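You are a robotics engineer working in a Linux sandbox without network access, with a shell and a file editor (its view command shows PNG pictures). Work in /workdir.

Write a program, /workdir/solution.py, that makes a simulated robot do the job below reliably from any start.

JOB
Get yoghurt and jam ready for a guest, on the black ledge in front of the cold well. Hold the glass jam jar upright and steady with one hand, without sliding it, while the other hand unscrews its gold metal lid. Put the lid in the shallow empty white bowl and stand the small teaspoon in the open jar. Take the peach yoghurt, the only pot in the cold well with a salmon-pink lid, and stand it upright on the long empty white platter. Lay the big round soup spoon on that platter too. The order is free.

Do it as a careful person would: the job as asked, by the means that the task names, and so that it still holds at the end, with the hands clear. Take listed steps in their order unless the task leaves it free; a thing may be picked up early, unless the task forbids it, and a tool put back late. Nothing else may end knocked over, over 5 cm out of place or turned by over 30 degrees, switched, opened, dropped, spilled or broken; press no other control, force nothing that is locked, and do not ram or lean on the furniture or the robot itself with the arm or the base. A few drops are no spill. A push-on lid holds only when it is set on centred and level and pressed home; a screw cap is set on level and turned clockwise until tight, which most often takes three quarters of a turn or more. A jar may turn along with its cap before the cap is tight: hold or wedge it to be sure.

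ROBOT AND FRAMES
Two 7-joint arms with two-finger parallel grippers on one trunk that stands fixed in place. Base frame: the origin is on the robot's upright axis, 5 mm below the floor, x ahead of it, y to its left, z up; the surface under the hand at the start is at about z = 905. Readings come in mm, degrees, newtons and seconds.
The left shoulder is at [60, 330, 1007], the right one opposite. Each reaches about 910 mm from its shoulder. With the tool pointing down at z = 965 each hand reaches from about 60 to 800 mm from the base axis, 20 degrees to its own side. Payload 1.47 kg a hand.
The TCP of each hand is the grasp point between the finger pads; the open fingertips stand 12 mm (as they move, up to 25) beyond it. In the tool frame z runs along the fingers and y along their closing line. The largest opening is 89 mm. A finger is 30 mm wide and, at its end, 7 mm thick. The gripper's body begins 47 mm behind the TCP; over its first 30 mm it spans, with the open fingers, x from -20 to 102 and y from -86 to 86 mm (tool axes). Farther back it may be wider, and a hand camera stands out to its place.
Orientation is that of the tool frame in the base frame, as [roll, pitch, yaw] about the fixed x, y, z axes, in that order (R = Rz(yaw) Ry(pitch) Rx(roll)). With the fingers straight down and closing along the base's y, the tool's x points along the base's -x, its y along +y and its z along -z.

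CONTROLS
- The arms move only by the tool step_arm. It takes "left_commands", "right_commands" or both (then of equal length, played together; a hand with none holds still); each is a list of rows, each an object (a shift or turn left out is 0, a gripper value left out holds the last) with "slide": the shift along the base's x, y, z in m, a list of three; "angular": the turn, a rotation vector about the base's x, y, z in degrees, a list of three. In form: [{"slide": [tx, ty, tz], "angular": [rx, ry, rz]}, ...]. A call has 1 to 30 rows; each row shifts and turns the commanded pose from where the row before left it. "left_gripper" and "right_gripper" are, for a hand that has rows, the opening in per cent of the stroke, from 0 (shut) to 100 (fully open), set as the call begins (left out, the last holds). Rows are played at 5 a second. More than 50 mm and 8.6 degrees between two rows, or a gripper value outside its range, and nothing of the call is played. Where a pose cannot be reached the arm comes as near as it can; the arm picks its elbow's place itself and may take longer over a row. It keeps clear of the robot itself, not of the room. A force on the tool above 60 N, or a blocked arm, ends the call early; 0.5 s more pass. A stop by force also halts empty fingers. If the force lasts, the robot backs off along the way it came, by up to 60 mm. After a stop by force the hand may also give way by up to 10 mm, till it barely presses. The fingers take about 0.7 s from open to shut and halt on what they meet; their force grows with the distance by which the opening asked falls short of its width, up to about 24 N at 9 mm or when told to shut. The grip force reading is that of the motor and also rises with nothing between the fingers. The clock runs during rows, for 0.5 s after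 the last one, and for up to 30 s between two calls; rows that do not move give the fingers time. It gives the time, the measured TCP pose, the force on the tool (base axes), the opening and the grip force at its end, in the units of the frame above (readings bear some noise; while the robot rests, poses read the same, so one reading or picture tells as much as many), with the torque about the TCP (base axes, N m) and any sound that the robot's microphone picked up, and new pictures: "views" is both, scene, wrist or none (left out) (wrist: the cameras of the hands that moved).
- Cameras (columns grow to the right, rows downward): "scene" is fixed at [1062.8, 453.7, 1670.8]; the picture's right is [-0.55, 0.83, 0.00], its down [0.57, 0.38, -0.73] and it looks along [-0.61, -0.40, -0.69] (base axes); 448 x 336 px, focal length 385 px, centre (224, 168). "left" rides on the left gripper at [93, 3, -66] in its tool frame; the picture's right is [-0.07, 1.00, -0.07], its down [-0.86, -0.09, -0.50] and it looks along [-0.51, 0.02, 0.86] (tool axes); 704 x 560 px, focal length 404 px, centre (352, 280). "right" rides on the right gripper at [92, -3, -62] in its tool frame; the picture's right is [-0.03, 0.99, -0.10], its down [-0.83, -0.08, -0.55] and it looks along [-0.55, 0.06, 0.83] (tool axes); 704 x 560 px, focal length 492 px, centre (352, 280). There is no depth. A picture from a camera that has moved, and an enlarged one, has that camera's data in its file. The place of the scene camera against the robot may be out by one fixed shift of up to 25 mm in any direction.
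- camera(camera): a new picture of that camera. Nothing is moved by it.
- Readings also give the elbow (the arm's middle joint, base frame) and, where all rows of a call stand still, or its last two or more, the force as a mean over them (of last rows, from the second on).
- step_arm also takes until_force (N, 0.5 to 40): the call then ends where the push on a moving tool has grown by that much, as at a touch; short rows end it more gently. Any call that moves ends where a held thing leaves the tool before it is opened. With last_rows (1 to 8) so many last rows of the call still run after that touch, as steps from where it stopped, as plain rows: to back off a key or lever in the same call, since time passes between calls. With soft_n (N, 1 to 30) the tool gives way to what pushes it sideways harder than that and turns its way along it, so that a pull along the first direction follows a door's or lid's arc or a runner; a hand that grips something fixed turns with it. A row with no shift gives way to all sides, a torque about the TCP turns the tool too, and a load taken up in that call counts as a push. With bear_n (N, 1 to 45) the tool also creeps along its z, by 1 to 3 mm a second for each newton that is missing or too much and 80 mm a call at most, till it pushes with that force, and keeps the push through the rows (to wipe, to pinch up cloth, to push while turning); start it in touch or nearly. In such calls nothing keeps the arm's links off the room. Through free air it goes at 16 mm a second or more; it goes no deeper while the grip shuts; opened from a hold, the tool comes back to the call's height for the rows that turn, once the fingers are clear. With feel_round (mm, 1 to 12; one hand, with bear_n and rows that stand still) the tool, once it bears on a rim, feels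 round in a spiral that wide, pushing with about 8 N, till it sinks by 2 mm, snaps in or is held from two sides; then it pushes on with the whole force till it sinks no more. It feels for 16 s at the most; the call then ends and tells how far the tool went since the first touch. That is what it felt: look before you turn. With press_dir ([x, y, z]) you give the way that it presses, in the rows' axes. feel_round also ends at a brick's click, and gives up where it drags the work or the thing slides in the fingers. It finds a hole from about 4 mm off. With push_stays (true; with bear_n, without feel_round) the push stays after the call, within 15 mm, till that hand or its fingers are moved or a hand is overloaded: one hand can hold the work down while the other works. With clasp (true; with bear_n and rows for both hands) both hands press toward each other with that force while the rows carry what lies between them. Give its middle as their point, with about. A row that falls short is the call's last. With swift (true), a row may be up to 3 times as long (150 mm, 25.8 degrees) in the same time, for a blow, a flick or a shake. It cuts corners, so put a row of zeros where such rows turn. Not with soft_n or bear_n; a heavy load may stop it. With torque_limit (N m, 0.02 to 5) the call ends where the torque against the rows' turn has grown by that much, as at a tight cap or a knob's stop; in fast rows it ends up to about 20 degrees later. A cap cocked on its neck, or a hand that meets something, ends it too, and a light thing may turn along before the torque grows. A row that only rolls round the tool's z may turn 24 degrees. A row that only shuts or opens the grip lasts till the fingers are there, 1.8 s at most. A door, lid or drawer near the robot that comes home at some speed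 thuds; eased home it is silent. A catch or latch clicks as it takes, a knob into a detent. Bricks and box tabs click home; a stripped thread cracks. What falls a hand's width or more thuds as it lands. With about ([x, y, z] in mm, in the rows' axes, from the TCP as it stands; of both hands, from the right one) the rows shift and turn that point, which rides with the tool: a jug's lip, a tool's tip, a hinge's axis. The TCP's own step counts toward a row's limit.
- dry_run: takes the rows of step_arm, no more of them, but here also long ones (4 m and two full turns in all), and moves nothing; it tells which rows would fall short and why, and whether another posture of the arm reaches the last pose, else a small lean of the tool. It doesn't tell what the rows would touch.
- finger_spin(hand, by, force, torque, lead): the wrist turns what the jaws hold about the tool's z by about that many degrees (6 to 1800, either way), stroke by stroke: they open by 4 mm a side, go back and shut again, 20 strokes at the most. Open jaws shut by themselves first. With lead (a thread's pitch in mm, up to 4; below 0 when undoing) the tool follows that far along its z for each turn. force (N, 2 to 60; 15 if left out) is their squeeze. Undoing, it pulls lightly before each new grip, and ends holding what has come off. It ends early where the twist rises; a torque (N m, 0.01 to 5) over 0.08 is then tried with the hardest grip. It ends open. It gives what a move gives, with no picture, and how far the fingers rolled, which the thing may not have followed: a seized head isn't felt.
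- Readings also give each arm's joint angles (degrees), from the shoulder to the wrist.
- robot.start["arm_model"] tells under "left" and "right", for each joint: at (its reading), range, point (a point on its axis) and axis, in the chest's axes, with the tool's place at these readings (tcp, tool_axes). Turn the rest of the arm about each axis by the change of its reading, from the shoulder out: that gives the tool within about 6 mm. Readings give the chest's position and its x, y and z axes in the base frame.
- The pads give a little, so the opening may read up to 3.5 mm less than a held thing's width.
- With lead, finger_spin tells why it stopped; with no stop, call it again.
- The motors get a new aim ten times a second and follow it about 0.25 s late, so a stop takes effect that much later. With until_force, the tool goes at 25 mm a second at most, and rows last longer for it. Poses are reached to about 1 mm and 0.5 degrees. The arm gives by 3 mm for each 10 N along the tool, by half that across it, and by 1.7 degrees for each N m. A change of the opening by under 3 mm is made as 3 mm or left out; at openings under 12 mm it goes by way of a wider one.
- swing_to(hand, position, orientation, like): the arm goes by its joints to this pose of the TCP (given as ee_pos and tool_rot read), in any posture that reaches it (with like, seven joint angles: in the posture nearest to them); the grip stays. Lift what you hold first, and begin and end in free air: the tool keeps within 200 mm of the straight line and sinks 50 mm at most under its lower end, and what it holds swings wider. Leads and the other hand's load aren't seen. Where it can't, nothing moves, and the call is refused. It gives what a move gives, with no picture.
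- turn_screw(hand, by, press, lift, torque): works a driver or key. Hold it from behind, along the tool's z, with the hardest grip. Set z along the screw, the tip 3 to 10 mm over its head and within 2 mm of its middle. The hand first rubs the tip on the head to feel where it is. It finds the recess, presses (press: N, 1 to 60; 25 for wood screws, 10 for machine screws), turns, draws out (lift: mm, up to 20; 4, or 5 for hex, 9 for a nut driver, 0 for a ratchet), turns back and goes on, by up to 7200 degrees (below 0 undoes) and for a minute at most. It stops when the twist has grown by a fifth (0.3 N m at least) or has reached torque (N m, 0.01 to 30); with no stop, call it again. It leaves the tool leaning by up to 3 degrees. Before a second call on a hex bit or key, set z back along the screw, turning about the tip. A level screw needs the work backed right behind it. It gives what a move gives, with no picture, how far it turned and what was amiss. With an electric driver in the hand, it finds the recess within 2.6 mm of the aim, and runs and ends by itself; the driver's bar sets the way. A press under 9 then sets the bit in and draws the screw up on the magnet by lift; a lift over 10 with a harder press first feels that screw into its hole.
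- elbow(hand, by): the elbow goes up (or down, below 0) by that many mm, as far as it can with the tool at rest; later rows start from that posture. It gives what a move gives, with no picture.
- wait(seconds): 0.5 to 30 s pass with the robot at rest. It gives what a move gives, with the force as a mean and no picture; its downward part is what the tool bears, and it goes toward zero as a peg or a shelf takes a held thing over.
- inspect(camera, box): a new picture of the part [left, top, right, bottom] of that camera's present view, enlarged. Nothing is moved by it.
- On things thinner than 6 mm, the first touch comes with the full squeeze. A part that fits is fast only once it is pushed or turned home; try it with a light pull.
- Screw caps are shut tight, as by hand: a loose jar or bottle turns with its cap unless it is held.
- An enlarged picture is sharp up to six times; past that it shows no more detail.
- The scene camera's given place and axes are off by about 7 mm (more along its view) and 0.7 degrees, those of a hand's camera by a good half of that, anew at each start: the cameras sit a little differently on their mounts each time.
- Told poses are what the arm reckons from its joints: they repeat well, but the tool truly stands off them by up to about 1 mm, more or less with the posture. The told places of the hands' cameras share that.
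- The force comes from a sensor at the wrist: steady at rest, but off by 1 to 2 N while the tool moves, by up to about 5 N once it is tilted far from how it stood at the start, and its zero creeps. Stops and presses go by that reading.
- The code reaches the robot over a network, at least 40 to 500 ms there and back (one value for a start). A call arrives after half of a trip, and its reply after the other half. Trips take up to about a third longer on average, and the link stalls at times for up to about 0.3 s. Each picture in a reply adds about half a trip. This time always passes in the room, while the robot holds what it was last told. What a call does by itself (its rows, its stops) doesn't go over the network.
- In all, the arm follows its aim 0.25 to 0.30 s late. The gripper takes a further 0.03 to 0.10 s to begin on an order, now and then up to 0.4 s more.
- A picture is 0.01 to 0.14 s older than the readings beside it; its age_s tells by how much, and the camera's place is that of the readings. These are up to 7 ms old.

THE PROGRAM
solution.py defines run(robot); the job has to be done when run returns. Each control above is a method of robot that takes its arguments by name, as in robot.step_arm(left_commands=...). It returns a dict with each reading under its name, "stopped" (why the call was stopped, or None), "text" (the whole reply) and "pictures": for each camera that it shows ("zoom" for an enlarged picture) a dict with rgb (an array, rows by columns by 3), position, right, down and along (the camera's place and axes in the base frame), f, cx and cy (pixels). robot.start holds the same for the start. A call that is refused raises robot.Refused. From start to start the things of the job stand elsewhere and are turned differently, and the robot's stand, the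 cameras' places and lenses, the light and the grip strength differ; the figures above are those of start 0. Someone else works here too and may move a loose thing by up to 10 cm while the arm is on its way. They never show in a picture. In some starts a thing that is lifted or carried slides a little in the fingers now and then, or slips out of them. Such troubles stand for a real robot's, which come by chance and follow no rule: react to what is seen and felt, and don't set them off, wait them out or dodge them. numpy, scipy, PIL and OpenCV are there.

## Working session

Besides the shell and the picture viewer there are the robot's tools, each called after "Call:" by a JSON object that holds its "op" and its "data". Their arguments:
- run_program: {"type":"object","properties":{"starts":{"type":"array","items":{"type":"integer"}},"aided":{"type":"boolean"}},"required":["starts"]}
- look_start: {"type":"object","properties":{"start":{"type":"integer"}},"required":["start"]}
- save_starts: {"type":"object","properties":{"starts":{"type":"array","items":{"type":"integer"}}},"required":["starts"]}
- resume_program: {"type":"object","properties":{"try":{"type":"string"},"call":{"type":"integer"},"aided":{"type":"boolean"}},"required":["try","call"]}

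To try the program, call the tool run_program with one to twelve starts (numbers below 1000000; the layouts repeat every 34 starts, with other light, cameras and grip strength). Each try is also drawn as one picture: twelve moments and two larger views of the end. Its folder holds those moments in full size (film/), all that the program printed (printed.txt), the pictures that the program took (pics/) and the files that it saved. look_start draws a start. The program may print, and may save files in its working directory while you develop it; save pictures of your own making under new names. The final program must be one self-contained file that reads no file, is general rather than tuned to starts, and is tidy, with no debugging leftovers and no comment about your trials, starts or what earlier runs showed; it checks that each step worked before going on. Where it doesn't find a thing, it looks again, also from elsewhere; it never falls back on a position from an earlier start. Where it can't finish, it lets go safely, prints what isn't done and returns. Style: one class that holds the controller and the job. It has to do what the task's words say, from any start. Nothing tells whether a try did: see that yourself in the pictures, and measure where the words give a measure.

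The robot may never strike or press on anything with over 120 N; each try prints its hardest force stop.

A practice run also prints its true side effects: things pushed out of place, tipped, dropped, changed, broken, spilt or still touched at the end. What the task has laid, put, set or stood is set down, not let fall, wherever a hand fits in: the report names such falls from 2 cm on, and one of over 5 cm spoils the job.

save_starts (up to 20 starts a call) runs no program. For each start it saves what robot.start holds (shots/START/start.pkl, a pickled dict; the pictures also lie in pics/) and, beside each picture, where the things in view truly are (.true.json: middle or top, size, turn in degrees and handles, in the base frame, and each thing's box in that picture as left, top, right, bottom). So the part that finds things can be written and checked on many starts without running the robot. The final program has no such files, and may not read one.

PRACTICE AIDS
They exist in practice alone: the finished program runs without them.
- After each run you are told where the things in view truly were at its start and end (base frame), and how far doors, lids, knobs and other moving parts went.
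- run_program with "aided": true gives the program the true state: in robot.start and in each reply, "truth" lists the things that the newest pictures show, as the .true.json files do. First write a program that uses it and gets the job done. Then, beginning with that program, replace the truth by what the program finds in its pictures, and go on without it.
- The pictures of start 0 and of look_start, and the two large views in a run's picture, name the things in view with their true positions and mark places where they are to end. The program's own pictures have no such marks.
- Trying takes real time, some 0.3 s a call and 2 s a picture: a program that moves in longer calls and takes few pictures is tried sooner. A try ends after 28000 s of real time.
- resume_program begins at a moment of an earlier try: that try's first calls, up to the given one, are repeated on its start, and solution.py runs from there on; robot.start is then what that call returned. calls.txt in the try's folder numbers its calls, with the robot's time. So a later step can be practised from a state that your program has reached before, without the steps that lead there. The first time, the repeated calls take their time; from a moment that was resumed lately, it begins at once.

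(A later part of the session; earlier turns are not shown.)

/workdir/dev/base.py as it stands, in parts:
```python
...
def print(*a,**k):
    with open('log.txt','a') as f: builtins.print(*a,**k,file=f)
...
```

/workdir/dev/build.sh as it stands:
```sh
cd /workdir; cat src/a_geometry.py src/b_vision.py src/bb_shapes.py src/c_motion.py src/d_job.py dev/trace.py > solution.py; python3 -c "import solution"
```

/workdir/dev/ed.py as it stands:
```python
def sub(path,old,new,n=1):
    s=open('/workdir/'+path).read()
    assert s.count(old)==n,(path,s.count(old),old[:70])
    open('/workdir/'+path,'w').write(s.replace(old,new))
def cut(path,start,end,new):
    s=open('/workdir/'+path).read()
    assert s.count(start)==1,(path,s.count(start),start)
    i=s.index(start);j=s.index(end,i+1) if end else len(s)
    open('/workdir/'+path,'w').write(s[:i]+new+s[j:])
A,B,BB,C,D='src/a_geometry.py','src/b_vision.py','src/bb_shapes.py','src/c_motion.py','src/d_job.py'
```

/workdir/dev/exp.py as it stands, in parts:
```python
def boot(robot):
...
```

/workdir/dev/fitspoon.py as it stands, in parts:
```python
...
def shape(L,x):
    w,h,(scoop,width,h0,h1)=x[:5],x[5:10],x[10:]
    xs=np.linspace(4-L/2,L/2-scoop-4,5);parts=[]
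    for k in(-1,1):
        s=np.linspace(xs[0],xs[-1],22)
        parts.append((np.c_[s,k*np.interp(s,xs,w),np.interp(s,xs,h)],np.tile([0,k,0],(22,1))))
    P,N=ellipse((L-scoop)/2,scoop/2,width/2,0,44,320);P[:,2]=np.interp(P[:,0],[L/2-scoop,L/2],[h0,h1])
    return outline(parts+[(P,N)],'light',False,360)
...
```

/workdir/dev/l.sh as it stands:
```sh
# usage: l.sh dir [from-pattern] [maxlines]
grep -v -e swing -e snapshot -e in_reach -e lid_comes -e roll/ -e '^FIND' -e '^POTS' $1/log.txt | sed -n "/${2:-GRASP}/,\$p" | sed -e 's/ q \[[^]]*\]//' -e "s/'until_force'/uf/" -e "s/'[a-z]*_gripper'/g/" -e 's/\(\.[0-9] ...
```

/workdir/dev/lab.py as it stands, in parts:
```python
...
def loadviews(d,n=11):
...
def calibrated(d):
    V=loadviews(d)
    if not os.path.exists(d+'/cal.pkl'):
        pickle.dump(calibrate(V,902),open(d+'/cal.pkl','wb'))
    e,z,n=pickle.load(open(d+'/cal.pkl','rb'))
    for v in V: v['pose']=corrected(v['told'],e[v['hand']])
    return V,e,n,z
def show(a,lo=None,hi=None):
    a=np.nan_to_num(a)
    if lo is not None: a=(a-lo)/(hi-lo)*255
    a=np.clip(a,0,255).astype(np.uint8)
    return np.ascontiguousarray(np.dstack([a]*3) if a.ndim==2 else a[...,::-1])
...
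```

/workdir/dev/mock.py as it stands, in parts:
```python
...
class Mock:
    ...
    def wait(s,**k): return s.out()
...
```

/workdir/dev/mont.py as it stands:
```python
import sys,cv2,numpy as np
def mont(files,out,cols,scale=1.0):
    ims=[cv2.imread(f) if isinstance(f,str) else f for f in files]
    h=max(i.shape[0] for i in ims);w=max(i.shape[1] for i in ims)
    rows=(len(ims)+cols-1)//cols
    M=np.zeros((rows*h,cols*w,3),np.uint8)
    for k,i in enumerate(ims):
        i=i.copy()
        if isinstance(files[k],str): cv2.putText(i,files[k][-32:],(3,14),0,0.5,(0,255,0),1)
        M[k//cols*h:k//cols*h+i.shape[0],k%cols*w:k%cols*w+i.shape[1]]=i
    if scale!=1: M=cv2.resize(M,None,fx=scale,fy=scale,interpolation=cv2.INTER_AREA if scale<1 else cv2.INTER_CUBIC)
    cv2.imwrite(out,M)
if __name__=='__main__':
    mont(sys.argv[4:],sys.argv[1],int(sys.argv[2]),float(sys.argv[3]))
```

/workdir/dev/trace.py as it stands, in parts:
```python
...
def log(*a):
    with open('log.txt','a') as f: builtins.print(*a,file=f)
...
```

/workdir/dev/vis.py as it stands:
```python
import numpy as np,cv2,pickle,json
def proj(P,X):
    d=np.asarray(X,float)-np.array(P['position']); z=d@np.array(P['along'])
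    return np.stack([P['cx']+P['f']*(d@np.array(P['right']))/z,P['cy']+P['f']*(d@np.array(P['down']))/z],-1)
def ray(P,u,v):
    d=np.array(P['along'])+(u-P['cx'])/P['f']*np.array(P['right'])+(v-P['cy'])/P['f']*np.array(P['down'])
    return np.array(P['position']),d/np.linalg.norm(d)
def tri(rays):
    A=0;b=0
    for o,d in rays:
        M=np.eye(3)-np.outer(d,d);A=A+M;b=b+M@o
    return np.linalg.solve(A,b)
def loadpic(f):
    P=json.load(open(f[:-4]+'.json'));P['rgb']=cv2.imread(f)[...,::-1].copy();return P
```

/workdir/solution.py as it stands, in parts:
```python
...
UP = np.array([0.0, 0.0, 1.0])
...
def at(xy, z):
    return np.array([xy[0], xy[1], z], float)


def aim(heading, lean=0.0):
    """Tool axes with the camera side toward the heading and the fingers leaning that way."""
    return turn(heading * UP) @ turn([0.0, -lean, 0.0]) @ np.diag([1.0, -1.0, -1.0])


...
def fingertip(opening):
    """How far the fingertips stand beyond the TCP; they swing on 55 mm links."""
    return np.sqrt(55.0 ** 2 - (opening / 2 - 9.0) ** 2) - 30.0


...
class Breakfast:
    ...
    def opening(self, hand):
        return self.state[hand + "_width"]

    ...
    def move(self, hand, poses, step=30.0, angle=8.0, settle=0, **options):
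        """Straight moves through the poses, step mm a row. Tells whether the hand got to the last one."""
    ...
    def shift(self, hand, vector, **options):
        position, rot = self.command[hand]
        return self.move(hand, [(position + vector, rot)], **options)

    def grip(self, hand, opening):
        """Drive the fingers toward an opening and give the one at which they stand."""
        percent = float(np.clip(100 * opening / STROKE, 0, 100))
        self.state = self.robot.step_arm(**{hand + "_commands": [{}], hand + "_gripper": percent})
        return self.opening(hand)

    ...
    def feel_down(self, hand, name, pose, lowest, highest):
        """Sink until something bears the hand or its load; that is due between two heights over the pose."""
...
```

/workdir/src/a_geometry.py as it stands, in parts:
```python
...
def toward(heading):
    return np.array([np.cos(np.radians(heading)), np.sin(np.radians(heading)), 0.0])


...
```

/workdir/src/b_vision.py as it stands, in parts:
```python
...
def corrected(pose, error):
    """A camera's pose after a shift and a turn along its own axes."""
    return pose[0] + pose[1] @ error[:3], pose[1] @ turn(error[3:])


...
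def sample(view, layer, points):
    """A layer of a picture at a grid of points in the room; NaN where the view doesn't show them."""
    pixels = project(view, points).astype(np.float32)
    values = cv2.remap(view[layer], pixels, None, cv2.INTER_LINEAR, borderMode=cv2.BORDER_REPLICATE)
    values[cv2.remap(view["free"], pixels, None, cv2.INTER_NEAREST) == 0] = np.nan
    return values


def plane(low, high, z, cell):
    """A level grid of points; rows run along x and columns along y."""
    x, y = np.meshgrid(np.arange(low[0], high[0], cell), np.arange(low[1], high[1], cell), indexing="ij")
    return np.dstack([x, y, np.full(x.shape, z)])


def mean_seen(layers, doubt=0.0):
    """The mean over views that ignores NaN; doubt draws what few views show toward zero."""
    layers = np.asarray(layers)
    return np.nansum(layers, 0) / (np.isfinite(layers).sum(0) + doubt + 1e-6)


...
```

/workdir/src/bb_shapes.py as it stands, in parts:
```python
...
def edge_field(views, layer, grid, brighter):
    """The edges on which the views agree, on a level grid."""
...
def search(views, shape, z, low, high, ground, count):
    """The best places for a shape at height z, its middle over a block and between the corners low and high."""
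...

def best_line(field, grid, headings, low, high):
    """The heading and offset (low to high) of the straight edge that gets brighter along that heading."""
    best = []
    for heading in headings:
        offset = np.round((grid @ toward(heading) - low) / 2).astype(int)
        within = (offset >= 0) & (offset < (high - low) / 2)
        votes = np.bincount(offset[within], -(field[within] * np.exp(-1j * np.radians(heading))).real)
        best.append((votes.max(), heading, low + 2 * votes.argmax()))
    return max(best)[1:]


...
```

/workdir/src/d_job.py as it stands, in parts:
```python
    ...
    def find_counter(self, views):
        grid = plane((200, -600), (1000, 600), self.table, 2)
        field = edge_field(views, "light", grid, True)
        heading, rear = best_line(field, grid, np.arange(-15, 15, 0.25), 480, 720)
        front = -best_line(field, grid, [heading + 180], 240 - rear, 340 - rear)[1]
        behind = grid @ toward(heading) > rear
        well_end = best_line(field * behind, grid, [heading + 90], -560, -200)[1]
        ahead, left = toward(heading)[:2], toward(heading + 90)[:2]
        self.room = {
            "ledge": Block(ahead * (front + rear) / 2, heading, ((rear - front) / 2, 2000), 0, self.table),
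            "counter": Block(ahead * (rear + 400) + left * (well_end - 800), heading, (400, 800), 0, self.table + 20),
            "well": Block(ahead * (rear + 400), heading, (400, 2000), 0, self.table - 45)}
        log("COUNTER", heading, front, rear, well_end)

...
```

View /workdir/pics/m1.png

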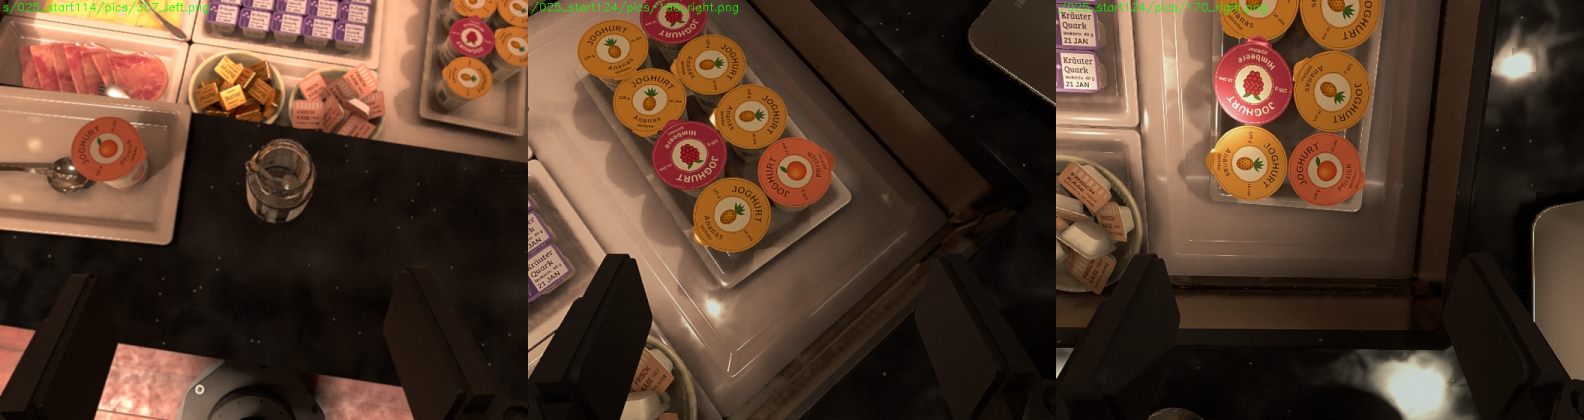

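```bash
cd /workdir && cat > dev/counter.py <<'E'
import sys,re,glob,numpy as np
o=[]
for d in sys.argv[1:]:
    try: t=open(d+'/log.txt').read()
    except: continue
    c=re.search(r'COUNTER (.*)',t);p=re.search(r'NOTE pot \[(.*?)\]',t)
    if not(c and p): continue
    h,f,r,e=map(float,c[1].split());p=np.array(p[1].split(),float);a=np.radians(h)
    o.append(f"{d[5:8]}/{d[14:]}:{r-f:.0f},{p[0]*np.cos(a)+p[1]*np.sin(a)-r:.0f},{-p[0]*np.sin(a)+p[1]*np.cos(a)-e:.0f}")
print(*o)
E
python3 dev/counter.py runs/01[5-9]* runs/02*; cat dev/resurvey.py; cat dev/lab.py
```

```text
015/4:292,154,120 015/7:288,156,122 015/8:286,157,119 016/12:290,155,120 016/21:286,160,195 016/23:290,154,121 016/33:290,156,120 017/10:288,154,120 017/13:290,154,120 017/14:286,155,121 017/15:286,156,121 017/16:290,156,119 017/17:292,155,120 017/18:290,155,120 017/19:288,154,120 017/20:288,154,120 017/21:286,156,121 017/22:288,155,119 017/9:290,154,119 018/15:286,157,121 018/24:288,157,120 018/25:288,157,120 018/26:288,155,120 018/27:290,156,122 018/28:288,155,122 018/29:290,156,121 018/30:288,155,120 018/31:288,155,120 018/32:288,156,121 019/24:288,157,120 022/11:290,155,121 022/13:290,154,120 022/2:296,155,120 022/29:290,155,121 022/31:288,155,120 022/7:288,155,122 023/102:288,154,119 023/103:284,156,120 023/104:284,156,121 023/105:288,156,119 023/106:290,154,119 023/107:290,155,120 023/108:286,156,120 023/109:286,155,122 023/110:288,154,119 023/111:290,155,120 023/112:288,154,121 023/113:290,154,119 024/107:290,155,119 024/108:286,156,120 024/109:286,156,122 024/110:288,155,119 024/111:290,155,120 025/114:290,156,120 025/115:292,154,119 025/116:290,155,120 025/117:286,156,120 025/118:286,155,121 025/119:290,156,119 025/120:290,155,120 025/121:288,156,120 025/122:286,156,120 025/123:290,157,122 025/124:310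,155,62
"""Redo the survey's finding on saved runs."""
import os,sys
os.environ['OMP_NUM_THREADS']=os.environ['OPENBLAS_NUM_THREADS']='1'
exec(open('/workdir/dev/lab.py').read())
sys.path.insert(0,'/workdir');import solution as S
def one(d):
    L=[];S.log=lambda *a:L.append(a)
    V,e,n,z=calibrated(d);b=S.Breakfast.__new__(S.Breakfast);b.table=z;b.places={};b.lost=set();b.find_counter(V)
    for name in NAMES: b.find(name,V)
    T=truth(d);o=[d[5:]]
    for x in L:
        if x[0]=='POTS' and os.environ.get('HUE'): o.append(('*' if np.linalg.norm(x[1][:2]-T['pot']['centre'][:2])<15 else '')+','.join(map(str,x[3])))
        if x[0]=='FIND' and not os.environ.get('HUE'):
            t=T.get({'soup spoon':'soup','teaspoon':'tea'}.get(x[1],x[1]))
            c=t['centre'][:2] if t else b.places[x[1]].foot[:2]
            tr=[p[2] for p in x[3] if np.linalg.norm(np.subtract(p[0][:2],c))<12];fa=[p[2] for p in x[3] if np.linalg.norm(np.subtract(p[0][:2],c))>=12]
            o.append(f'{x[1][:3]} {max(tr,default=0):.2f}/{max(fa,default=0):.2f}'.replace('0.','.'))
    return ' '.join(o)
NAMES=('lid','pot') if os.environ.get('HUE') else ("lid", "platter", "bowl", "pot", "soup spoon", "teaspoon")
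if __name__=='__main__':
    from multiprocessing import Pool
    with Pool(2) as p:
        for l in p.imap(one,sys.argv[1:]): print(l,flush=True)
import sys,glob,json,re,os,time,pickle
sys.path.insert(0,'/workdir/dev')
for f in sorted(glob.glob('/workdir/src/[ab]*.py')): exec(compile(open(f).read(),f,'exec'))
from vis import loadpic
from mont import mont
np.set_printoptions(suppress=True,precision=1,linewidth=200)
def truth(d):
    s=int(re.search(r'start(\d+)',d).group(1))%34;T={}
    N={'apricot jam jar':'jar','lid':'lid','teaspoon':'tea','peach yoghurt pot':'pot','spare platter':'platter','soup spoon':'soup','spare bowl':'bowl'}
    for c in ('scene','left','right'):
        for t in json.load(open(f'/workdir/shots/{s}/pics/000_{c}.true.json'))['things']:
            if 'centre' in t and t['name'] in N: T[N[t['name']]]=t
    return T
def loadviews(d,n=11):
    V=[]
    for f in sorted(glob.glob(d+'/pics/*.png'),key=lambda f:(int(os.path.basename(f).split('_')[0]),f)):
        if 'scene' in f or '/000_' in f: continue
        v=make_view(loadpic(f),'left' if 'left' in f else 'right');v['file']=f
        A=np.array([[0,1,0],[-.85,0,-.527],[-.527,0,.85]]).T
        R=v['told'][1]@A.T;p=v['told'][0]-R@[92,0,-64]
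        b=hand_balls(89);b=b[b[:,0]<50]
        v=hide_balls(v,p+b[:,:3]@R.T,b[:,3]+12)
        V.append(v)
        if len(V)==n: break
    return V
def calibrated(d):
    V=loadviews(d)
    if not os.path.exists(d+'/cal.pkl'):
        pickle.dump(calibrate(V,902),open(d+'/cal.pkl','wb'))
    e,z,n=pickle.load(open(d+'/cal.pkl','rb'))
    for v in V: v['pose']=corrected(v['told'],e[v['hand']])
    return V,e,n,z
def show(a,lo=None,hi=None):
    a=np.nan_to_num(a)
    if lo is not None: a=(a-lo)/(hi-lo)*255
    a=np.clip(a,0,255).astype(np.uint8)
    return np.ascontiguousarray(np.dstack([a]*3) if a.ndim==2 else a[...,::-1])
def pic(d,n):
    f=glob.glob(f'{d}/pics/{n:03d}_*.png')[0];V,e,_,z=calibrated(d) if not os.path.exists(d+'/cal.pkl') else (None,pickle.load(open(d+'/cal.pkl','rb'))[0],0,0)
    v=make_view(loadpic(f),'left' if 'left' in f else 'right');v['pose']=corrected(v['told'],e[v['hand']]);v['file']=f
    return v
def crop(v,p,mm,size=500,pts=(),gamma=0.6):
    c=project(v,np.array(p,float));r=v['f']*mm/np.linalg.norm(p-v['pose'][0]);s=size/2/r
    M=np.array([[s,0,size/2-s*c[0]],[0,s,size/2-s*c[1]]])
    im=show(255*(np.clip(cv2.warpAffine(v['rgb'],M,(size,size),flags=cv2.INTER_CUBIC),0,255)/255)**gamma)
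    for P,col in zip(pts,[(0,0,255),(0,255,0),(255,0,0),(0,255,255),(255,0,255),(255,255,0)]*3):
        for q in project(v,P): cv2.circle(im,tuple((M@[*q,1]).round().astype(int).tolist()),1,col,-1)
    return im
def finds(d,name,nv=3):
    """views used by each FIND of that name"""
    out=[];files=[f for f in sorted(glob.glob(d+'/pics/*.png'),key=lambda f:int(os.path.basename(f).split('_')[0])) if '/000_' not in f];k=0
    for l in open(d+'/log.txt'):
        if re.match(r'\d+ \S*snapshot',l) and "camera" in l: k+=1
        if l.startswith(f'FIND {name} {nv} '): out.append([int(os.path.basename(f).split('_')[0]) for f in files[k-nv:k]])
    return out
```

```bash
cd /workdir && cat > dev/cdiag.py <<'E'
exec(open('/workdir/dev/lab.py').read())
ims=[]
for d in sys.argv[1:]:
    V,e,n,z=calibrated(d)
    grid=plane((200,-600),(1000,600),z,2)
    field=edge_field(V,'light',grid,True)
    L=np.array([sample(v,'light',grid) for v in V])
    h=float(re.search(r'COUNTER (\S+)',open(d+'/log.txt').read())[1])
    f=(field*np.exp(-1j*np.radians(h+90))).real
    ims+=[show(np.nanmedian(L,0)[::-1,::-1],0.5,3.5),show(-f[::-1,::-1],-1,1)]
mont(ims,'/workdir/pics/m1.png',2,1.0)
E
python3 dev/cdiag.py runs/025_start124 runs/016_start21 2>&1 | grep -v Warn | tail -3
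```

```text
  ims+=[show(np.nanmedian(L,0)[::-1,::-1],0.5,3.5),show(-f[::-1,::-1],-1,1)]
```

View /workdir/pics/m1.png

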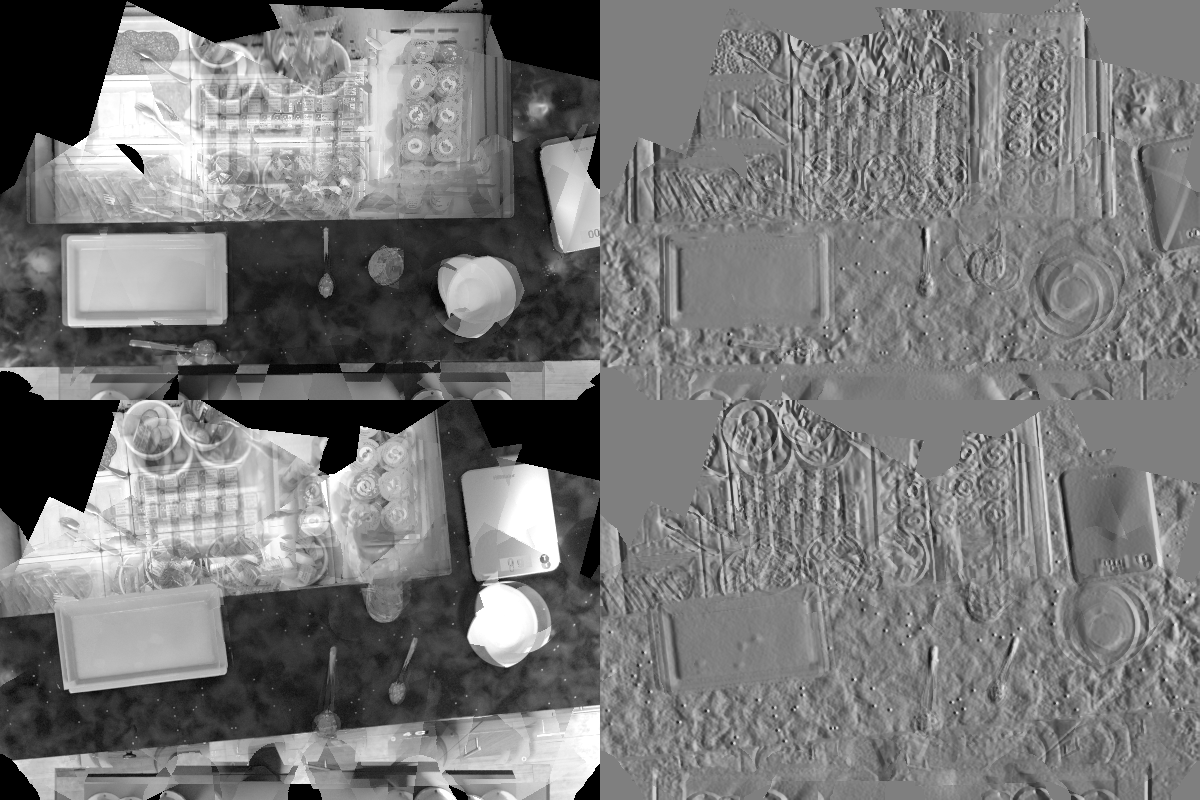

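```bash
cd /workdir && cat > dev/cdiag.py <<'E'
import os
os.environ['OMP_NUM_THREADS']=os.environ['OPENBLAS_NUM_THREADS']='1'
exec(open('/workdir/dev/lab.py').read())
def fromlog(d):
    t=open(d+'/log.txt').read();m=re.search(r"CAL (\S+) \d+ (\{.*?\})",t,re.S)
    e=eval(m[2],{'array':np.array});V=loadviews(d)
    for v in V: v['pose']=corrected(v['told'],e[v['hand']])
    return V,float(m[1]),np.array(re.search(r'NOTE pot \[(.*?)\]',t)[1].split(),float)
def line(field, grid, heading, low, high):
    offset = np.round((grid @ toward(heading) - low) / 2).astype(int)
    within = (offset >= 0) & (offset < (high - low) / 2)
    votes = np.bincount(offset[within], -(field[within] * np.exp(-1j * np.radians(heading))).real)
    k=votes.argmax();b=votes.max();votes[max(k-4,0):k+5]=0
    return low+2*k,votes.max()/b
def one(d):
    try: V,z,p=fromlog(d)
    except Exception as e: return None
    grid=plane((200,-600),(1000,600),z,2)
    field=edge_field(V,'light',grid,True)
    light=mean_seen([sample(v,'light',grid) for v in V])
    stone=np.percentile(light[light>0],15)
    out=[]
    f2=edge_field([dict(v,light=np.clip(v['light'],1.2*stone,1.8*stone)) for v in V],'light',grid,True)
    f3=edge_field([dict(v,light=np.clip(v['light'],1.1*stone,1.5*stone)) for v in V],'light',grid,True)
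    for f in (field,field*(ndimage.minimum_filter(light,7)<1.35*stone),f2,f3):
        h,rear=best_line(f,grid,np.arange(-15,15,0.25),480,720)
        fr,r1=line(f,grid,h+180,240-rear,340-rear)
        e,r2=line(f*(grid@toward(h)>rear),grid,h+90,-560,-200)
        out.append([rear+fr,r1,p@toward(h)-rear,line(f,grid,h,480,720)[1],p@toward(h+90)-e,r2])
    return out
if __name__=='__main__':
    from multiprocessing import Pool
    with Pool(2) as P: R=np.array([r for r in P.map(one,sys.argv[1:]) if r])
    np.set_printoptions(precision=2)
    for k in range(R.shape[1]): print(k,len(R),'\n',np.percentile(R[:,k],[0,50,90,100],axis=0))
E
timeout 560 python3 dev/cdiag.py runs/01[678]* runs/02[35]* 2>&1 | tail -24
```

```text
0 49 
 [[284.     0.12 153.83   0.16  65.74   0.33]
 [288.     0.26 155.39   0.25 120.26   0.66]
 [290.     0.39 156.51   0.34 121.61   0.78]
 [308.     0.84 159.92   0.52 195.21   0.9 ]]
1 49 
 [[284.     0.08 153.72   0.03  65.74   0.12]
 [288.     0.18 155.39   0.08 120.26   0.51]
 [290.     0.36 156.47   0.15 121.76   0.71]
 [308.     0.74 159.18   0.16 195.82   0.98]]
2 49 
 [[284.     0.02 153.83   0.05  65.74   0.37]
 [288.     0.15 155.7    0.13 120.61   0.63]
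 [288.     0.28 156.66   0.2  121.69   0.87]
 [292.     0.75 159.92   0.25 195.21   0.93]]
3 49 
 [[284.     0.04 153.83   0.02  65.74   0.24]
 [288.     0.15 155.96   0.08 120.49   0.5 ]
 [288.4    0.29 156.93   0.15 121.76   0.69]
 [308.     0.66 159.18   0.19 195.82   0.89]]
```

```bash
cd /workdir && python3 - <<'E'
t=open('dev/cdiag.py').read()
a=t.index("    f2=edge_field");b=t.index("        h,rear=best_line")
t=t[:a]+'''    S=np.array([sample(v,'light',grid) for v in V])
    def fld(L,lo,hi):
        gx,gy=np.gradient(np.clip(L/np.nanpercentile(L,15),lo,hi));return -np.nan_to_num(gx+1j*gy)
    mean=np.where(light>0,light,np.nan);mx=np.fmax.reduce(S)
    for f in (fld(mean,1.2,1.6),fld(mean,1.1,1.4),fld(mx,1.2,1.6),fld(mx,1.1,1.4)):
'''+t[b:]
t=t.replace("    return out\n","    if abs(out[2][4]-120)>8: print(d,np.round(out,2)[:,4:].tolist())\n    return out\n")
open('dev/cdiag.py','w').write(t)
E
timeout 560 python3 dev/cdiag.py runs/01[678]* runs/02[35]* 2>&1 | tail -28
```

```text
runs/016_start21 [[195.82, 0.06], [195.21, 0.05], [195.21, 0.09], [195.21, 0.05]]
runs/025_start124 [[65.74, 0.89], [65.74, 0.96], [109.74, 0.81], [109.74, 0.89]]
runs/025_start115 [[119.48, 0.77], [119.48, 0.41], [109.48, 0.93], [119.48, 0.45]]
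0 49 
 [[286.     0.01 153.72   0.02  65.74   0.06]
 [288.     0.1  155.72   0.04 120.37   0.64]
 [288.     0.24 156.57   0.09 121.7    0.89]
 [288.     0.63 159.18   0.11 195.82   0.99]]
1 49 
 [[284.     0.02 154.17   0.02  65.74   0.03]
 [286.     0.11 156.27   0.05 120.67   0.38]
 [288.     0.25 157.39   0.08 121.71   0.66]
 [294.     0.65 161.92   0.13 195.21   0.96]]
2 49 
 [[282.     0.02 154.47   0.02 109.48   0.05]
 [286.     0.09 156.55   0.07 120.98   0.25]
 [288.     0.17 157.93   0.14 122.22   0.54]
 [288.     0.52 161.92   0.17 195.21   0.93]]
3 49 
 [[282.     0.02 155.22   0.03 109.74   0.04]
 [286.     0.1  156.78   0.09 120.94   0.18]
 [288.     0.2  157.82   0.16 122.22   0.48]
 [302.     1.   161.92   0.21 195.21   0.89]]
```

```bash
cd /workdir && python3 - <<'E'
import sys
sys.path.insert(0,'/workdir/dev')
from ed import *
sub(D,'''        grid = plane((200, -600), (1000, 600), self.table, 2)
        field = edge_field(views, "light", grid, True)
        heading, rear = best_line(field, grid, np.arange(-15, 15, 0.25), 480, 720)
        front = -best_line(field, grid, [heading + 180], 240 - rear, 340 - rear)[1]
        behind = grid @ toward(heading) > rear
        well_end = best_line(field * behind, grid, [heading + 90], -560, -200)[1]
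''','''        """Find where the stone, which is dark in all views, ends: at the ledge's front and rear and beside the well."""
        grid = plane((200, -600), (1000, 600), self.table, 2)
        light = np.fmax.reduce([sample(view, "light", grid) for view in views])
        slopes = np.nan_to_num(np.dstack(np.gradient(np.clip(light / np.nanpercentile(light, 15), 1.2, 1.6))))
        heading, rear = best_line(slopes, grid, np.arange(-15, 15, 0.25), 480, 720)
        front = -best_line(slopes, grid, [heading + 180], 260 - rear, 320 - rear)[1]
        behind = grid @ toward(heading) > rear
        well_end = best_line(slopes[behind], grid[behind], [heading + 90], -560, -200)[1]
''')
sub(BB,'''def best_line(field, grid, headings, low, high):''','''def best_line(slopes, grid, headings, low, high):''')
sub(BB,'''-(field[within] * np.exp(-1j * np.radians(heading))).real)''','''slopes[within] @ toward(heading)[:2])''')
E
sh dev/build.sh; grep -h COUNTER runs/0[12]*/log.txt | awk '{for(i=2;i<=5;i++){if(NR==1||$i<mn[i])mn[i]=$i;if(NR==1||$i>mx[i])mx[i]=$i}}END{for(i=2;i<=5;i++)print mn[i],mx[i]}'; W=150 sh dev/l.sh runs/025_start118 "GRASP teaspoon" 400 | grep -e GRASP -e CARRY -e SLIPPED -e INHAND -e "close_on" -e "carry/" -e "shift/" | cut -c1-150 | head -60
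```

```text
-7.0 6.5
248 344
546 632
-436 -326
GRASP teaspoon right [ 329.  -381.4  931.4] 175 0 [-46.  -0.  11.]
163 take_flat/shift/move r 1  t 302.9 [329.2,-381.8,932.0] [-180,0,175] F [-0.1,0.1,0.9] w 22.0 0.0   
166 take_flat/close_on/grip r 1 {g: 0.0} t 306.0 [329.2,-381.8,932.1] [-180,0,175] F [-0.1,0.1,1.3] w 8.7 23.8   
167 take_flat/shift/move r 1  t 307.0 [329.4,-381.8,934.4] [-180,0,175] F [0.1,0.2,0.2] w 8.7 23.7   
      INHAND tea [-0.1  0.1 -1.2] tilt 5 0 w 8.7
      INHAND tea [-6.3 -2.4  2.6] tilt 1 0 w 0.0
CARRY teaspoon right 6 8 [ 388. -253. 1033.] 89 top 242
175 deliver/carry/move r 3  t 320.8 [329.8,-381.8,955.4] [-180,0,175] F [0.1,0.2,0.5] w 0.0 19.5   
176 deliver/carry/move r 30  t 327.6 [411.0,-292.1,1109.8] [-180,-50,90] F [-0.8,-0.4,0.4] w 0.0 19.6   
177 deliver/carry/move r 8  t 329.9 [388.6,-253.9,1150.1] [-178,-80,88] F [-0.9,-0.6,0.1] w 0.0 19.4   
SLIPPED teaspoon [ 388. -237. 1101.]
GRASP teaspoon right [ 336.1 -391.7  931.9] -180 0 [-46.   0.  11.]
196 take_flat/shift/move r 1  t 369.9 [335.8,-392.3,931.8] [180,0,-180] F [-0.1,0.1,0.6] w 21.7 0.1   
199 take_flat/close_on/grip r 1 {g: 0.0} t 372.6 [335.8,-392.3,932.0] [180,0,-180] F [0.0,-0.1,1.0] w 8.7 23.9   
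200 take_flat/shift/move r 1  t 373.6 [335.7,-392.4,933.9] [180,0,-180] F [0.0,0.1,0.4] w 8.7 23.8   
      INHAND tea [-1.1  0.9 -1.2] tilt 6 0 w 8.7
      INHAND tea [-7.1 -3.   4. ] tilt 0 0 w 0.0
CARRY teaspoon right -7 5 [ 388. -253. 1033.] 76 top 242
208 deliver/carry/move r 3  t 387.7 [336.2,-392.2,955.8] [180,0,-180] F [0.0,0.1,0.5] w 0.0 19.8   
209 deliver/carry/move r 30  t 394.6 [419.0,-342.4,1058.4] [180,0,-9] F [0.1,0.1,0.6] w 0.0 19.6   
210 deliver/carry/move r 28  t 401.0 [388.3,-253.3,1150.2] [179,-80,76] F [-1.0,-0.5,0.6] w 0.0 19.1   
SLIPPED teaspoon [ 393. -237. 1101.]
GRASP teaspoon right [ 343.3 -393.4  932.1] -178 0 [-46.  -4.  11.]
229 take_flat/shift/move r 1  t 440.7 [342.0,-393.8,931.8] [180,0,-178] F [0.0,0.1,0.8] w 22.0 0.2   
232 take_flat/close_on/grip r 1 {g: 0.0} t 443.4 [342.4,-393.9,932.3] [180,0,-178] F [-0.1,0.1,1.8] w 8.7 24.2   
233 take_flat/shift/move r 1  t 444.6 [342.4,-393.0,934.0] [180,0,-178] F [0.0,0.2,0.1] w 8.7 23.7   
      INHAND tea [-2.2  0.3 -1.2] tilt 6 0 w 8.7
      INHAND tea [-7.5 -3.3  3.1] tilt 0 0 w 0.0
CARRY teaspoon right -4 5 [ 388. -254. 1033.] 90 top 242
241 deliver/carry/move r 3  t 457.9 [343.1,-392.8,955.5] [180,0,-178] F [0.1,-0.2,0.4] w 0.0 19.8   
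242 deliver/carry/move r 30  t 464.7 [423.0,-340.6,1058.2] [180,0,-1] F [0.0,0.1,0.4] w 0.0 19.1   
243 deliver/carry/move r 28  t 471.1 [388.9,-253.5,1149.9] [-179,-80,89] F [-0.9,-0.6,0.2] w 0.0 19.3   
SLIPPED teaspoon [ 389. -237. 1101.]
GRASP teaspoon right [ 352.5 -399.8  935.4] -174 15 [-46.   0.   2.]
264 take_flat/shift/move r 1  t 513.2 [352.7,-400.6,934.7] [180,-15,-174] F [0.2,0.0,0.2] w 22.0 0.1   
267 take_flat/close_on/grip r 1 {g: 0.0} t 516.0 [352.7,-400.6,934.7] [180,-15,-174] F [0.2,0.0,0.1] w 8.4 23.7   
268 take_flat/shift/move r 1  t 516.9 [352.6,-400.5,936.8] [180,-15,-174] F [0.2,-0.2,-0.2] w 8.4 24.0   
      INHAND tea [-1.3  0.1  0.1] tilt 0 0 w 8.4
CARRY teaspoon right 41 2 [ 387. -256. 1030.] -105 top 240
275 deliver/carry/move r 3  t 528.5 [352.1,-400.7,956.4] [180,-15,-174] F [0.2,-0.3,-0.3] w 8.4 23.7   
      INHAND tea [-1.7  0.3 -0.3] tilt 0 0 w 8.4
276 deliver/carry/move r 30  t 535.2 [428.6,-341.6,1058.9] [180,-15,-7] F [-0.2,-0.1,0.6] w 8.4 23.5   
      INHAND tea [-0.7 -0.4  0.5] tilt 0 0 w 8.4
277 deliver/carry/move r 28  t 541.6 [386.7,-257.4,1147.3] [-3,-85,-102] F [-0.9,-0.5,0.1] w 8.4 23.6   
      INHAND tea [-0.   0.1  0.6] tilt 80 80 w 8.4
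      INHAND tea [-0.3  0.2  0.1] tilt 80 80 w 8.4
      INHAND tea [-0.1  0.4  1. ] tilt 80 80 w 8.4
      INHAND tea [-0.8  0.5  1. ] tilt 80 80 w 8.4
      INHAND tea [-9.4  0.2 -6. ] tilt 65 80 w 48.7
```

```bash
cd /workdir && cat dev/exp.py; sed -n 164,170p runs/025_start118/calls.txt | cut -c1-200; sh dev/build.sh; cat >> solution.py <<'E'
def run(robot):
    for k in range(14):
        s=robot.wait(seconds=0.5); t=robot.camera(camera='right')
        x=[x for x in t['truth'] if x['name']=='teaspoon']
        print(s['time_s'],s['right_width'],s['right_force'],x and (x[0]['centre'],x[0]['tilt'],x[0]['foot_top_z']))
        if k==0: robot.inspect(camera='right',box=[250,330,450,490])
E
```

```text
def boot(robot):
    b=Breakfast.__new__(Breakfast);t=Trace(robot);st=robot.start
    b.robot=t;b.state=st
    b.arms={h:read_arm_model(st,h) for h in SIDE};b.command={h:b.pose(h) for h in SIDE};b.held=None;b.setbacks=0
    b.mount={h:(np.array([92.,0,-64]),np.array([[0,1,0],[-.85,0,-.527],[-.527,0,.85]]).T) for h in SIDE}
    b.mount_error={h:np.zeros(6) for h in SIDE};b.places={};b.ways_out=[];b.lost=set();b.fallen=set();b.hard_to_see=set();b.handed_on={}
    b.random=np.random.default_rng(0);b.table=900;b.room={"counter": Block(np.array([900.0, 0.0]), 0.0, (680.0, 2000.0), 0.0, 1010)}
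    return b
164 304.1 s wait
165 304.3 s camera
166 306.0 s step_arm
167 307.0 s step_arm
168 308.4 s swing_to
169 311.2 s swing_to
170 313.3 s swing_to
```

Call:
{"op": "resume_program", "data": {"try": "025_start118", "call": 167, "aided": true}}

```text
start 118: the program ran to its end; ended at 329 s after 29 calls; force stops 0; side effects: teaspoon is still touched; picture: runs/026_start118/film.png
truly, at the start (base frame, mm): apricot jam jar middle [388.0, -251.0, 958.0], turned 62.0 degrees; lid middle [388.0, -251.0, 1007.0], turned 127.0 degrees; spare bowl top [451.0, -515.0, 913.0], turned -83.0 degrees; teaspoon middle [375.0, -385.0, 914.0], turned -5.0 degrees; jam top [388.0, -251.0, 911.0], turned 62.0 degrees; peach yoghurt pot middle [724.0, -346.0, 810.0], turned -23.0 degrees; spare platter middle [481.0, -15.0, 917.0], turned -95.0 degrees; soup spoon middle [336.0, -83.0, 916.0], turned 94.0 degrees; spare bowl middle [451.0, -515.0, 932.0], turned -83.0 degrees; kitchen scale tare button middle [634.0, -636.0, 926.0], slid to -0.0 (shut 0.0, open 2.0); fridge switch middle [300.0, -129.0, 800.0], turned to 10.0 degrees (shut -10.0, open 10.0); foil lid middle [655.0, -57.0, 838.0], its own corners [[631.0, -56.0, 823.0], [645.0, -74.0, 863.0], [680.0, -58.0, 854.0], [665.0, -41.0, 816.0]], 64% lying open; foil lid middle [657.0, -27.0, 832.0], its own corners [[638.0, -6.0, 826.0], [640.0, -52.0, 823.0], [676.0, -48.0, 839.0], [672.0, -4.0, 841.0]], 100% lying open; cream cheese portion middle [658.0, -64.0, 834.0], turned -48.0 degrees; fridge thermostat middle [285.0, -213.0, 797.0], turned to -25.0 degrees (shut -75.0, open 75.0); kitchen scale middle [708.0, -565.0, 916.0], turned -79.0 degrees
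truly, at the end (base frame, mm): apricot jam jar middle [388.0, -251.0, 958.0], turned 62.0 degrees; lid middle [453.0, -515.0, 920.0], turned 8.0 degrees; spare bowl top [451.0, -514.0, 913.0], turned -82.0 degrees; teaspoon middle [378.0, -385.0, 914.0], turned 0.0 degrees; peach yoghurt pot middle [471.0, -107.0, 944.0], turned -23.0 degrees; spare platter middle [481.0, -15.0, 917.0], turned -95.0 degrees; soup spoon middle [470.0, 21.0, 920.0], turned 85.0 degrees; spare bowl middle [451.0, -514.0, 932.0], turned -82.0 degrees; fridge thermostat middle [285.0, -213.0, 797.0], turned to -25.0 degrees (shut -75.0, open 75.0); foil lid middle [470.0, -109.0, 977.0], its own corners [[437.0, -121.0, 977.0], [485.0, -141.0, 977.0], [505.0, -94.0, 977.0], [458.0, -73.0, 977.0]], 100% lying open; side plate middle [507.0, 777.0, 948.0], turned -100.0 degrees; side plate middle [507.0, 777.0, 942.0], turned -105.0 degrees; side plate middle [507.0, 777.0, 935.0], turned -93.0 degrees; side plate middle [508.0, 777.0, 929.0], turned -92.0 degrees; side plate middle [508.0, 777.0, 923.0], turned -99.0 degrees; kitchen scale middle [708.0, -565.0, 916.0], turned -79.0 degrees
truly, parts that move: kitchen scale tare button slides from 0 (shut) to 2 (open) mm: -0 at the start, -0 to -0 on the way, -0 at the end; fridge switch turns from -10 (shut) to 10 (open) degrees: 10 at the start, 10 to 10 on the way, 10 at the end; fridge thermostat turns from -75 (shut) to 75 (open) degrees: -25 at the start, -25 to -25 on the way, -25 at the end; cold well thermostat turns from -75 (shut) to 75 (open) degrees: -25 at the start, -25 to -25 on the way, -25 at the end
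308.2 0.0 [-0.4, 0.4, 4.8] ([378.0, -385.0, 914.0], 2, [906.0, 921.0])
310.1 0.0 [-0.2, 0.2, 4.6] ([378.0, -385.0, 914.0], 1, [906.0, 921.0])
311.7 0.0 [-0.1, 0.1, 4.5] ([378.0, -385.0, 914.0], 1, [906.0, 921.0])
313.2 0.0 [-0.1, 0.0, 4.6] ([378.0, -385.0, 914.0], 1, [906.0, 921.0])
314.8 0.0 [-0.1, -0.1, 4.5] ([378.0, -385.0, 914.0], 1, [907.0, 921.0])
316.3 0.0 [0.1, -0.1, 4.5] ([378.0, -385.0, 914.0], 1, [907.0, 921.0])
317.9 0.0 [0.0, -0.1, 4.5] ([378.0, -385.0, 914.0], 1, [907.0, 921.0])
319.4 0.0 [0.0, 0.0, 4.6] ([378.0, -385.0, 914.0], 1, [907.0, 921.0])
321.0 0.0 [0.0, 0.0, 4.5] ([378.0, -385.0, 914.0], 1, [907.0, 921.0])
322.6 0.0 [-0.1, -0.1, 4.5] ([378.0, -385.0, 914.0], 1, [907.0, 921.0])
324.1 0.0 [0.0, 0.0, 4.6] ([378.0, -385.0, 914.0], 1, [907.0, 921.0])
325.6 0.0 [-0.1, 0.0, 4.5] ([378.0, -385.0, 914.0], 1, [907.0, 921.0])
327.1 0.0 [0.0, -0.1, 4.5] ([378.0, -385.0, 914.0], 1, [907.0, 921.0])
328.7 0.0 [-0.1, -0.1, 4.5] ([378.0, -385.0, 914.0], 1, [907.0, 921.0])
```

```bash
cd /workdir && cat > dev/slipstat.py <<'E'
import sys,re,numpy as np,collections
R=collections.defaultdict(list)
for d in sys.argv[1:]:
    try: L=open(d+'/log.txt').read().split('\n')
    except: continue
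    g=None
    for l in L:
        m=re.match(r'GRASP (teaspoon|soup spoon) (\w)\w+ \[.*?\] (-?\d+) (-?\d+) \[ *(-?\d+)',l)
        if m: g=dict(n=m[1][:3],h=m[2],lean=int(m[4]),al=int(m[5]),t0=None);continue
        if not g: continue
        if l.startswith('INJECT'): g=None;continue
        m=re.match(r'\d+ (\S+) (\w) .* t ([\d.]+) \[.*?, .*?, (.*?)\].* w ([\d.]+) ',l)
        if not m or m[2]!=g['h']: continue
        t,z,w=float(m[3]),float(m[4]),float(m[5])
        if 'close_on' in m[1]: g.update(t0=t,z0=z,w=w,k=0);continue
        if g['t0'] is None: continue
        if 'set_down/grip' in m[1]: R[g['n'],g['lean'],g['al']].append('.');g=None
        elif w<1: R[g['n'],g['lean'],g['al']].append(f" {d[5:8]}/{d[14:]}:t{t-g['t0']:.0f},z{z-g['z0']:.0f}{'L' if 'left the tool' in l else ''} ");g=None
for k in sorted(R): print(k,len(R[k]),''.join(R[k]))
E
python3 dev/slipstat.py runs/01[1-9]* runs/02[0-5]*
```

```text
('sou', 0, -20) 1 .
('sou', 0, -8) 38 ........................ 023/112:t3,z23L .... 024/111:t4,z41L ........
('sou', 0, 8) 23 .................. 023/110:t9,z45L  024/110:t6,z45L ...
('sou', 0, 10) 1 .
('sou', 0, 30) 1 .
('tea', -15, -42) 2  018/24:t20,z217L  019/24:t16,z134L 
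('tea', 0, -47) 2 ..
('tea', 0, -46) 41 ............ 018/25:t19,z126L .................. 025/114:t17,z217L . 025/118:t12,z4  025/118:t12,z4  025/118:t11,z3 .....
('tea', 0, -45) 10 . 016/23:t20,z18L ........
('tea', 0, -44) 2 ..
('tea', 0, -28) 4 ....
('tea', 0, 28) 2 ..
('tea', 0, 43) 1 .
('tea', 15, -46) 4 ....
```

```bash
cd /workdir && sh dev/build.sh; cat dev/exp.py >> solution.py; cat >> solution.py <<'E'
def run(robot):
    b=boot(robot);h='right'
    def tea():
        x=[x for x in robot.camera(camera='right')['truth'] if x['name']=='teaspoon'][0]
        return np.array(x['centre'],float),x['yaw'],x['tilt']
    b.grip(h,22);b.shift(h,25*UP,step=5)
    for along,lean,press in ((-46,0,0.3),(-46,0,-1),(-46,7,0.3),(-46,15,0.3),(-46,-15,0.3),(-42,0,0.3),(-38,0,0.3),(-56,0,0.3),(-56,15,0.3),(-46,30,0.3),(-46,0,0.3)):
        b.grip(h,50);c,yaw,_=tea();b.grip(h,22)
        rot=aim(yaw+180,lean);spot=at(c,907)+along*toward(yaw)
        pose=spot-rot@[-lean/3,0,fingertip(22)]+(15-abs(lean)/3)*abs(rot[2,0])*UP,rot
        b.move(h,[(pose[0]+20*UP,rot)]);b.feel_down(h,'teaspoon',pose,-12,10);b.shift(h,press*UP)
        o=[b.grip(h,0)]
        b.shift(h,2*UP);o.append(b.opening(h));b.state=robot.wait(seconds=3);o.append(b.opening(h))
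        if o[-1]>2:
            b.shift(h,15*UP,step=5);b.state=robot.wait(seconds=8);o+=[b.opening(h),tea()[2]];b.shift(h,-16*UP,step=3,until_force=3)
        print(along,lean,press,o)
        b.grip(h,22);b.shift(h,25*UP,step=6)
E
```

```text
(no output)
```

Call:
{"op": "resume_program", "data": {"try": "025_start118", "call": 167, "aided": true}}

```text
start 118: the program ran to its end; ended at 598 s after 169 calls; force stops 0; side effects: none; picture: runs/027_start118/film.png
truly, at the start (base frame, mm): apricot jam jar middle [388.0, -251.0, 958.0], turned 62.0 degrees; lid middle [388.0, -251.0, 1007.0], turned 127.0 degrees; spare bowl top [451.0, -515.0, 913.0], turned -83.0 degrees; teaspoon middle [375.0, -385.0, 914.0], turned -5.0 degrees; jam top [388.0, -251.0, 911.0], turned 62.0 degrees; peach yoghurt pot middle [724.0, -346.0, 810.0], turned -23.0 degrees; spare platter middle [481.0, -15.0, 917.0], turned -95.0 degrees; soup spoon middle [336.0, -83.0, 916.0], turned 94.0 degrees; spare bowl middle [451.0, -515.0, 932.0], turned -83.0 degrees; kitchen scale tare button middle [634.0, -636.0, 926.0], slid to -0.0 (shut 0.0, open 2.0); fridge switch middle [300.0, -129.0, 800.0], turned to 10.0 degrees (shut -10.0, open 10.0); foil lid middle [655.0, -57.0, 838.0], its own corners [[631.0, -56.0, 823.0], [645.0, -74.0, 863.0], [680.0, -58.0, 854.0], [665.0, -41.0, 816.0]], 64% lying open; foil lid middle [657.0, -27.0, 832.0], its own corners [[638.0, -6.0, 826.0], [640.0, -52.0, 823.0], [676.0, -48.0, 839.0], [672.0, -4.0, 841.0]], 100% lying open; cream cheese portion middle [658.0, -64.0, 834.0], turned -48.0 degrees; fridge thermostat middle [285.0, -213.0, 797.0], turned to -25.0 degrees (shut -75.0, open 75.0); kitchen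 scale middle [708.0, -565.0, 916.0], turned -79.0 degrees
truly, at the end (base frame, mm): apricot jam jar middle [388.0, -251.0, 958.0], turned 62.0 degrees; lid middle [453.0, -515.0, 920.0], turned 8.0 degrees; spare bowl top [451.0, -514.0, 913.0], turned -82.0 degrees; teaspoon middle [391.0, -385.0, 914.0], turned 58.0 degrees; spare platter middle [481.0, -15.0, 917.0], turned -95.0 degrees; spare bowl middle [451.0, -514.0, 932.0], turned -82.0 degrees; fridge thermostat middle [285.0, -213.0, 797.0], turned to -25.0 degrees (shut -75.0, open 75.0); fridge switch middle [300.0, -129.0, 800.0], turned to 10.0 degrees (shut -10.0, open 10.0); kitchen scale middle [708.0, -565.0, 916.0], turned -79.0 degrees; side plate middle [507.0, 777.0, 948.0], turned -100.0 degrees; side plate middle [507.0, 777.0, 942.0], turned -105.0 degrees; canopy light switch middle [350.0, 464.0, 800.0], turned to 10.0 degrees (shut -10.0, open 10.0); side plate middle [507.0, 777.0, 935.0], turned -93.0 degrees; side plate middle [508.0, 777.0, 929.0], turned -92.0 degrees; side plate middle [508.0, 777.0, 923.0], turned -99.0 degrees; side plate middle [507.0, 777.0, 917.0], turned -113.0 degrees
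truly, parts that move: kitchen scale tare button slides from 0 (shut) to 2 (open) mm: -0 at the start, -0 to -0 on the way, -0 at the end; fridge switch turns from -10 (shut) to 10 (open) degrees: 10 at the start, 10 to 10 on the way, 10 at the end; fridge thermostat turns from -75 (shut) to 75 (open) degrees: -25 at the start, -25 to -25 on the way, -25 at the end; canopy light switch turns from -10 (shut) to 10 (open) degrees: 10 at the start, 10 to 10 on the way, 10 at the end; glass cupboard drawer slides from 0 (shut) to 475 (open) mm: 0 at the start, 0 to 0 on the way, 0 at the end; cooling switch turns from -10 (shut) to 10 (open) degrees: 10 at the start, 10 to 10 on the way, 10 at the end
-46 0 0.3 [8.7, 8.4, 0.0]
-46 0 -1 [9.3, 9.3, 8.7, 0.0, 18]
-46 7 0.3 [8.4, 8.4, 8.4, 8.4, 5]
-46 15 0.3 [8.4, 8.4, 8.4, 8.4, 5]
-46 -15 0.3 [0.0, 0.0, 0.0]
-42 0 0.3 [8.7, 0.0, 0.0]
-38 0 0.3 [7.8, 2.8, 2.8, 2.8, 91]
-56 0 0.3 [0.0, 0.0, 0.0]
-56 15 0.3 [8.7, 8.7, 8.7, 8.7, 0]
-46 30 0.3 [8.4, 8.4, 8.4, 8.4, 0]
-46 0 0.3 [8.7, 8.7, 0.0]
```

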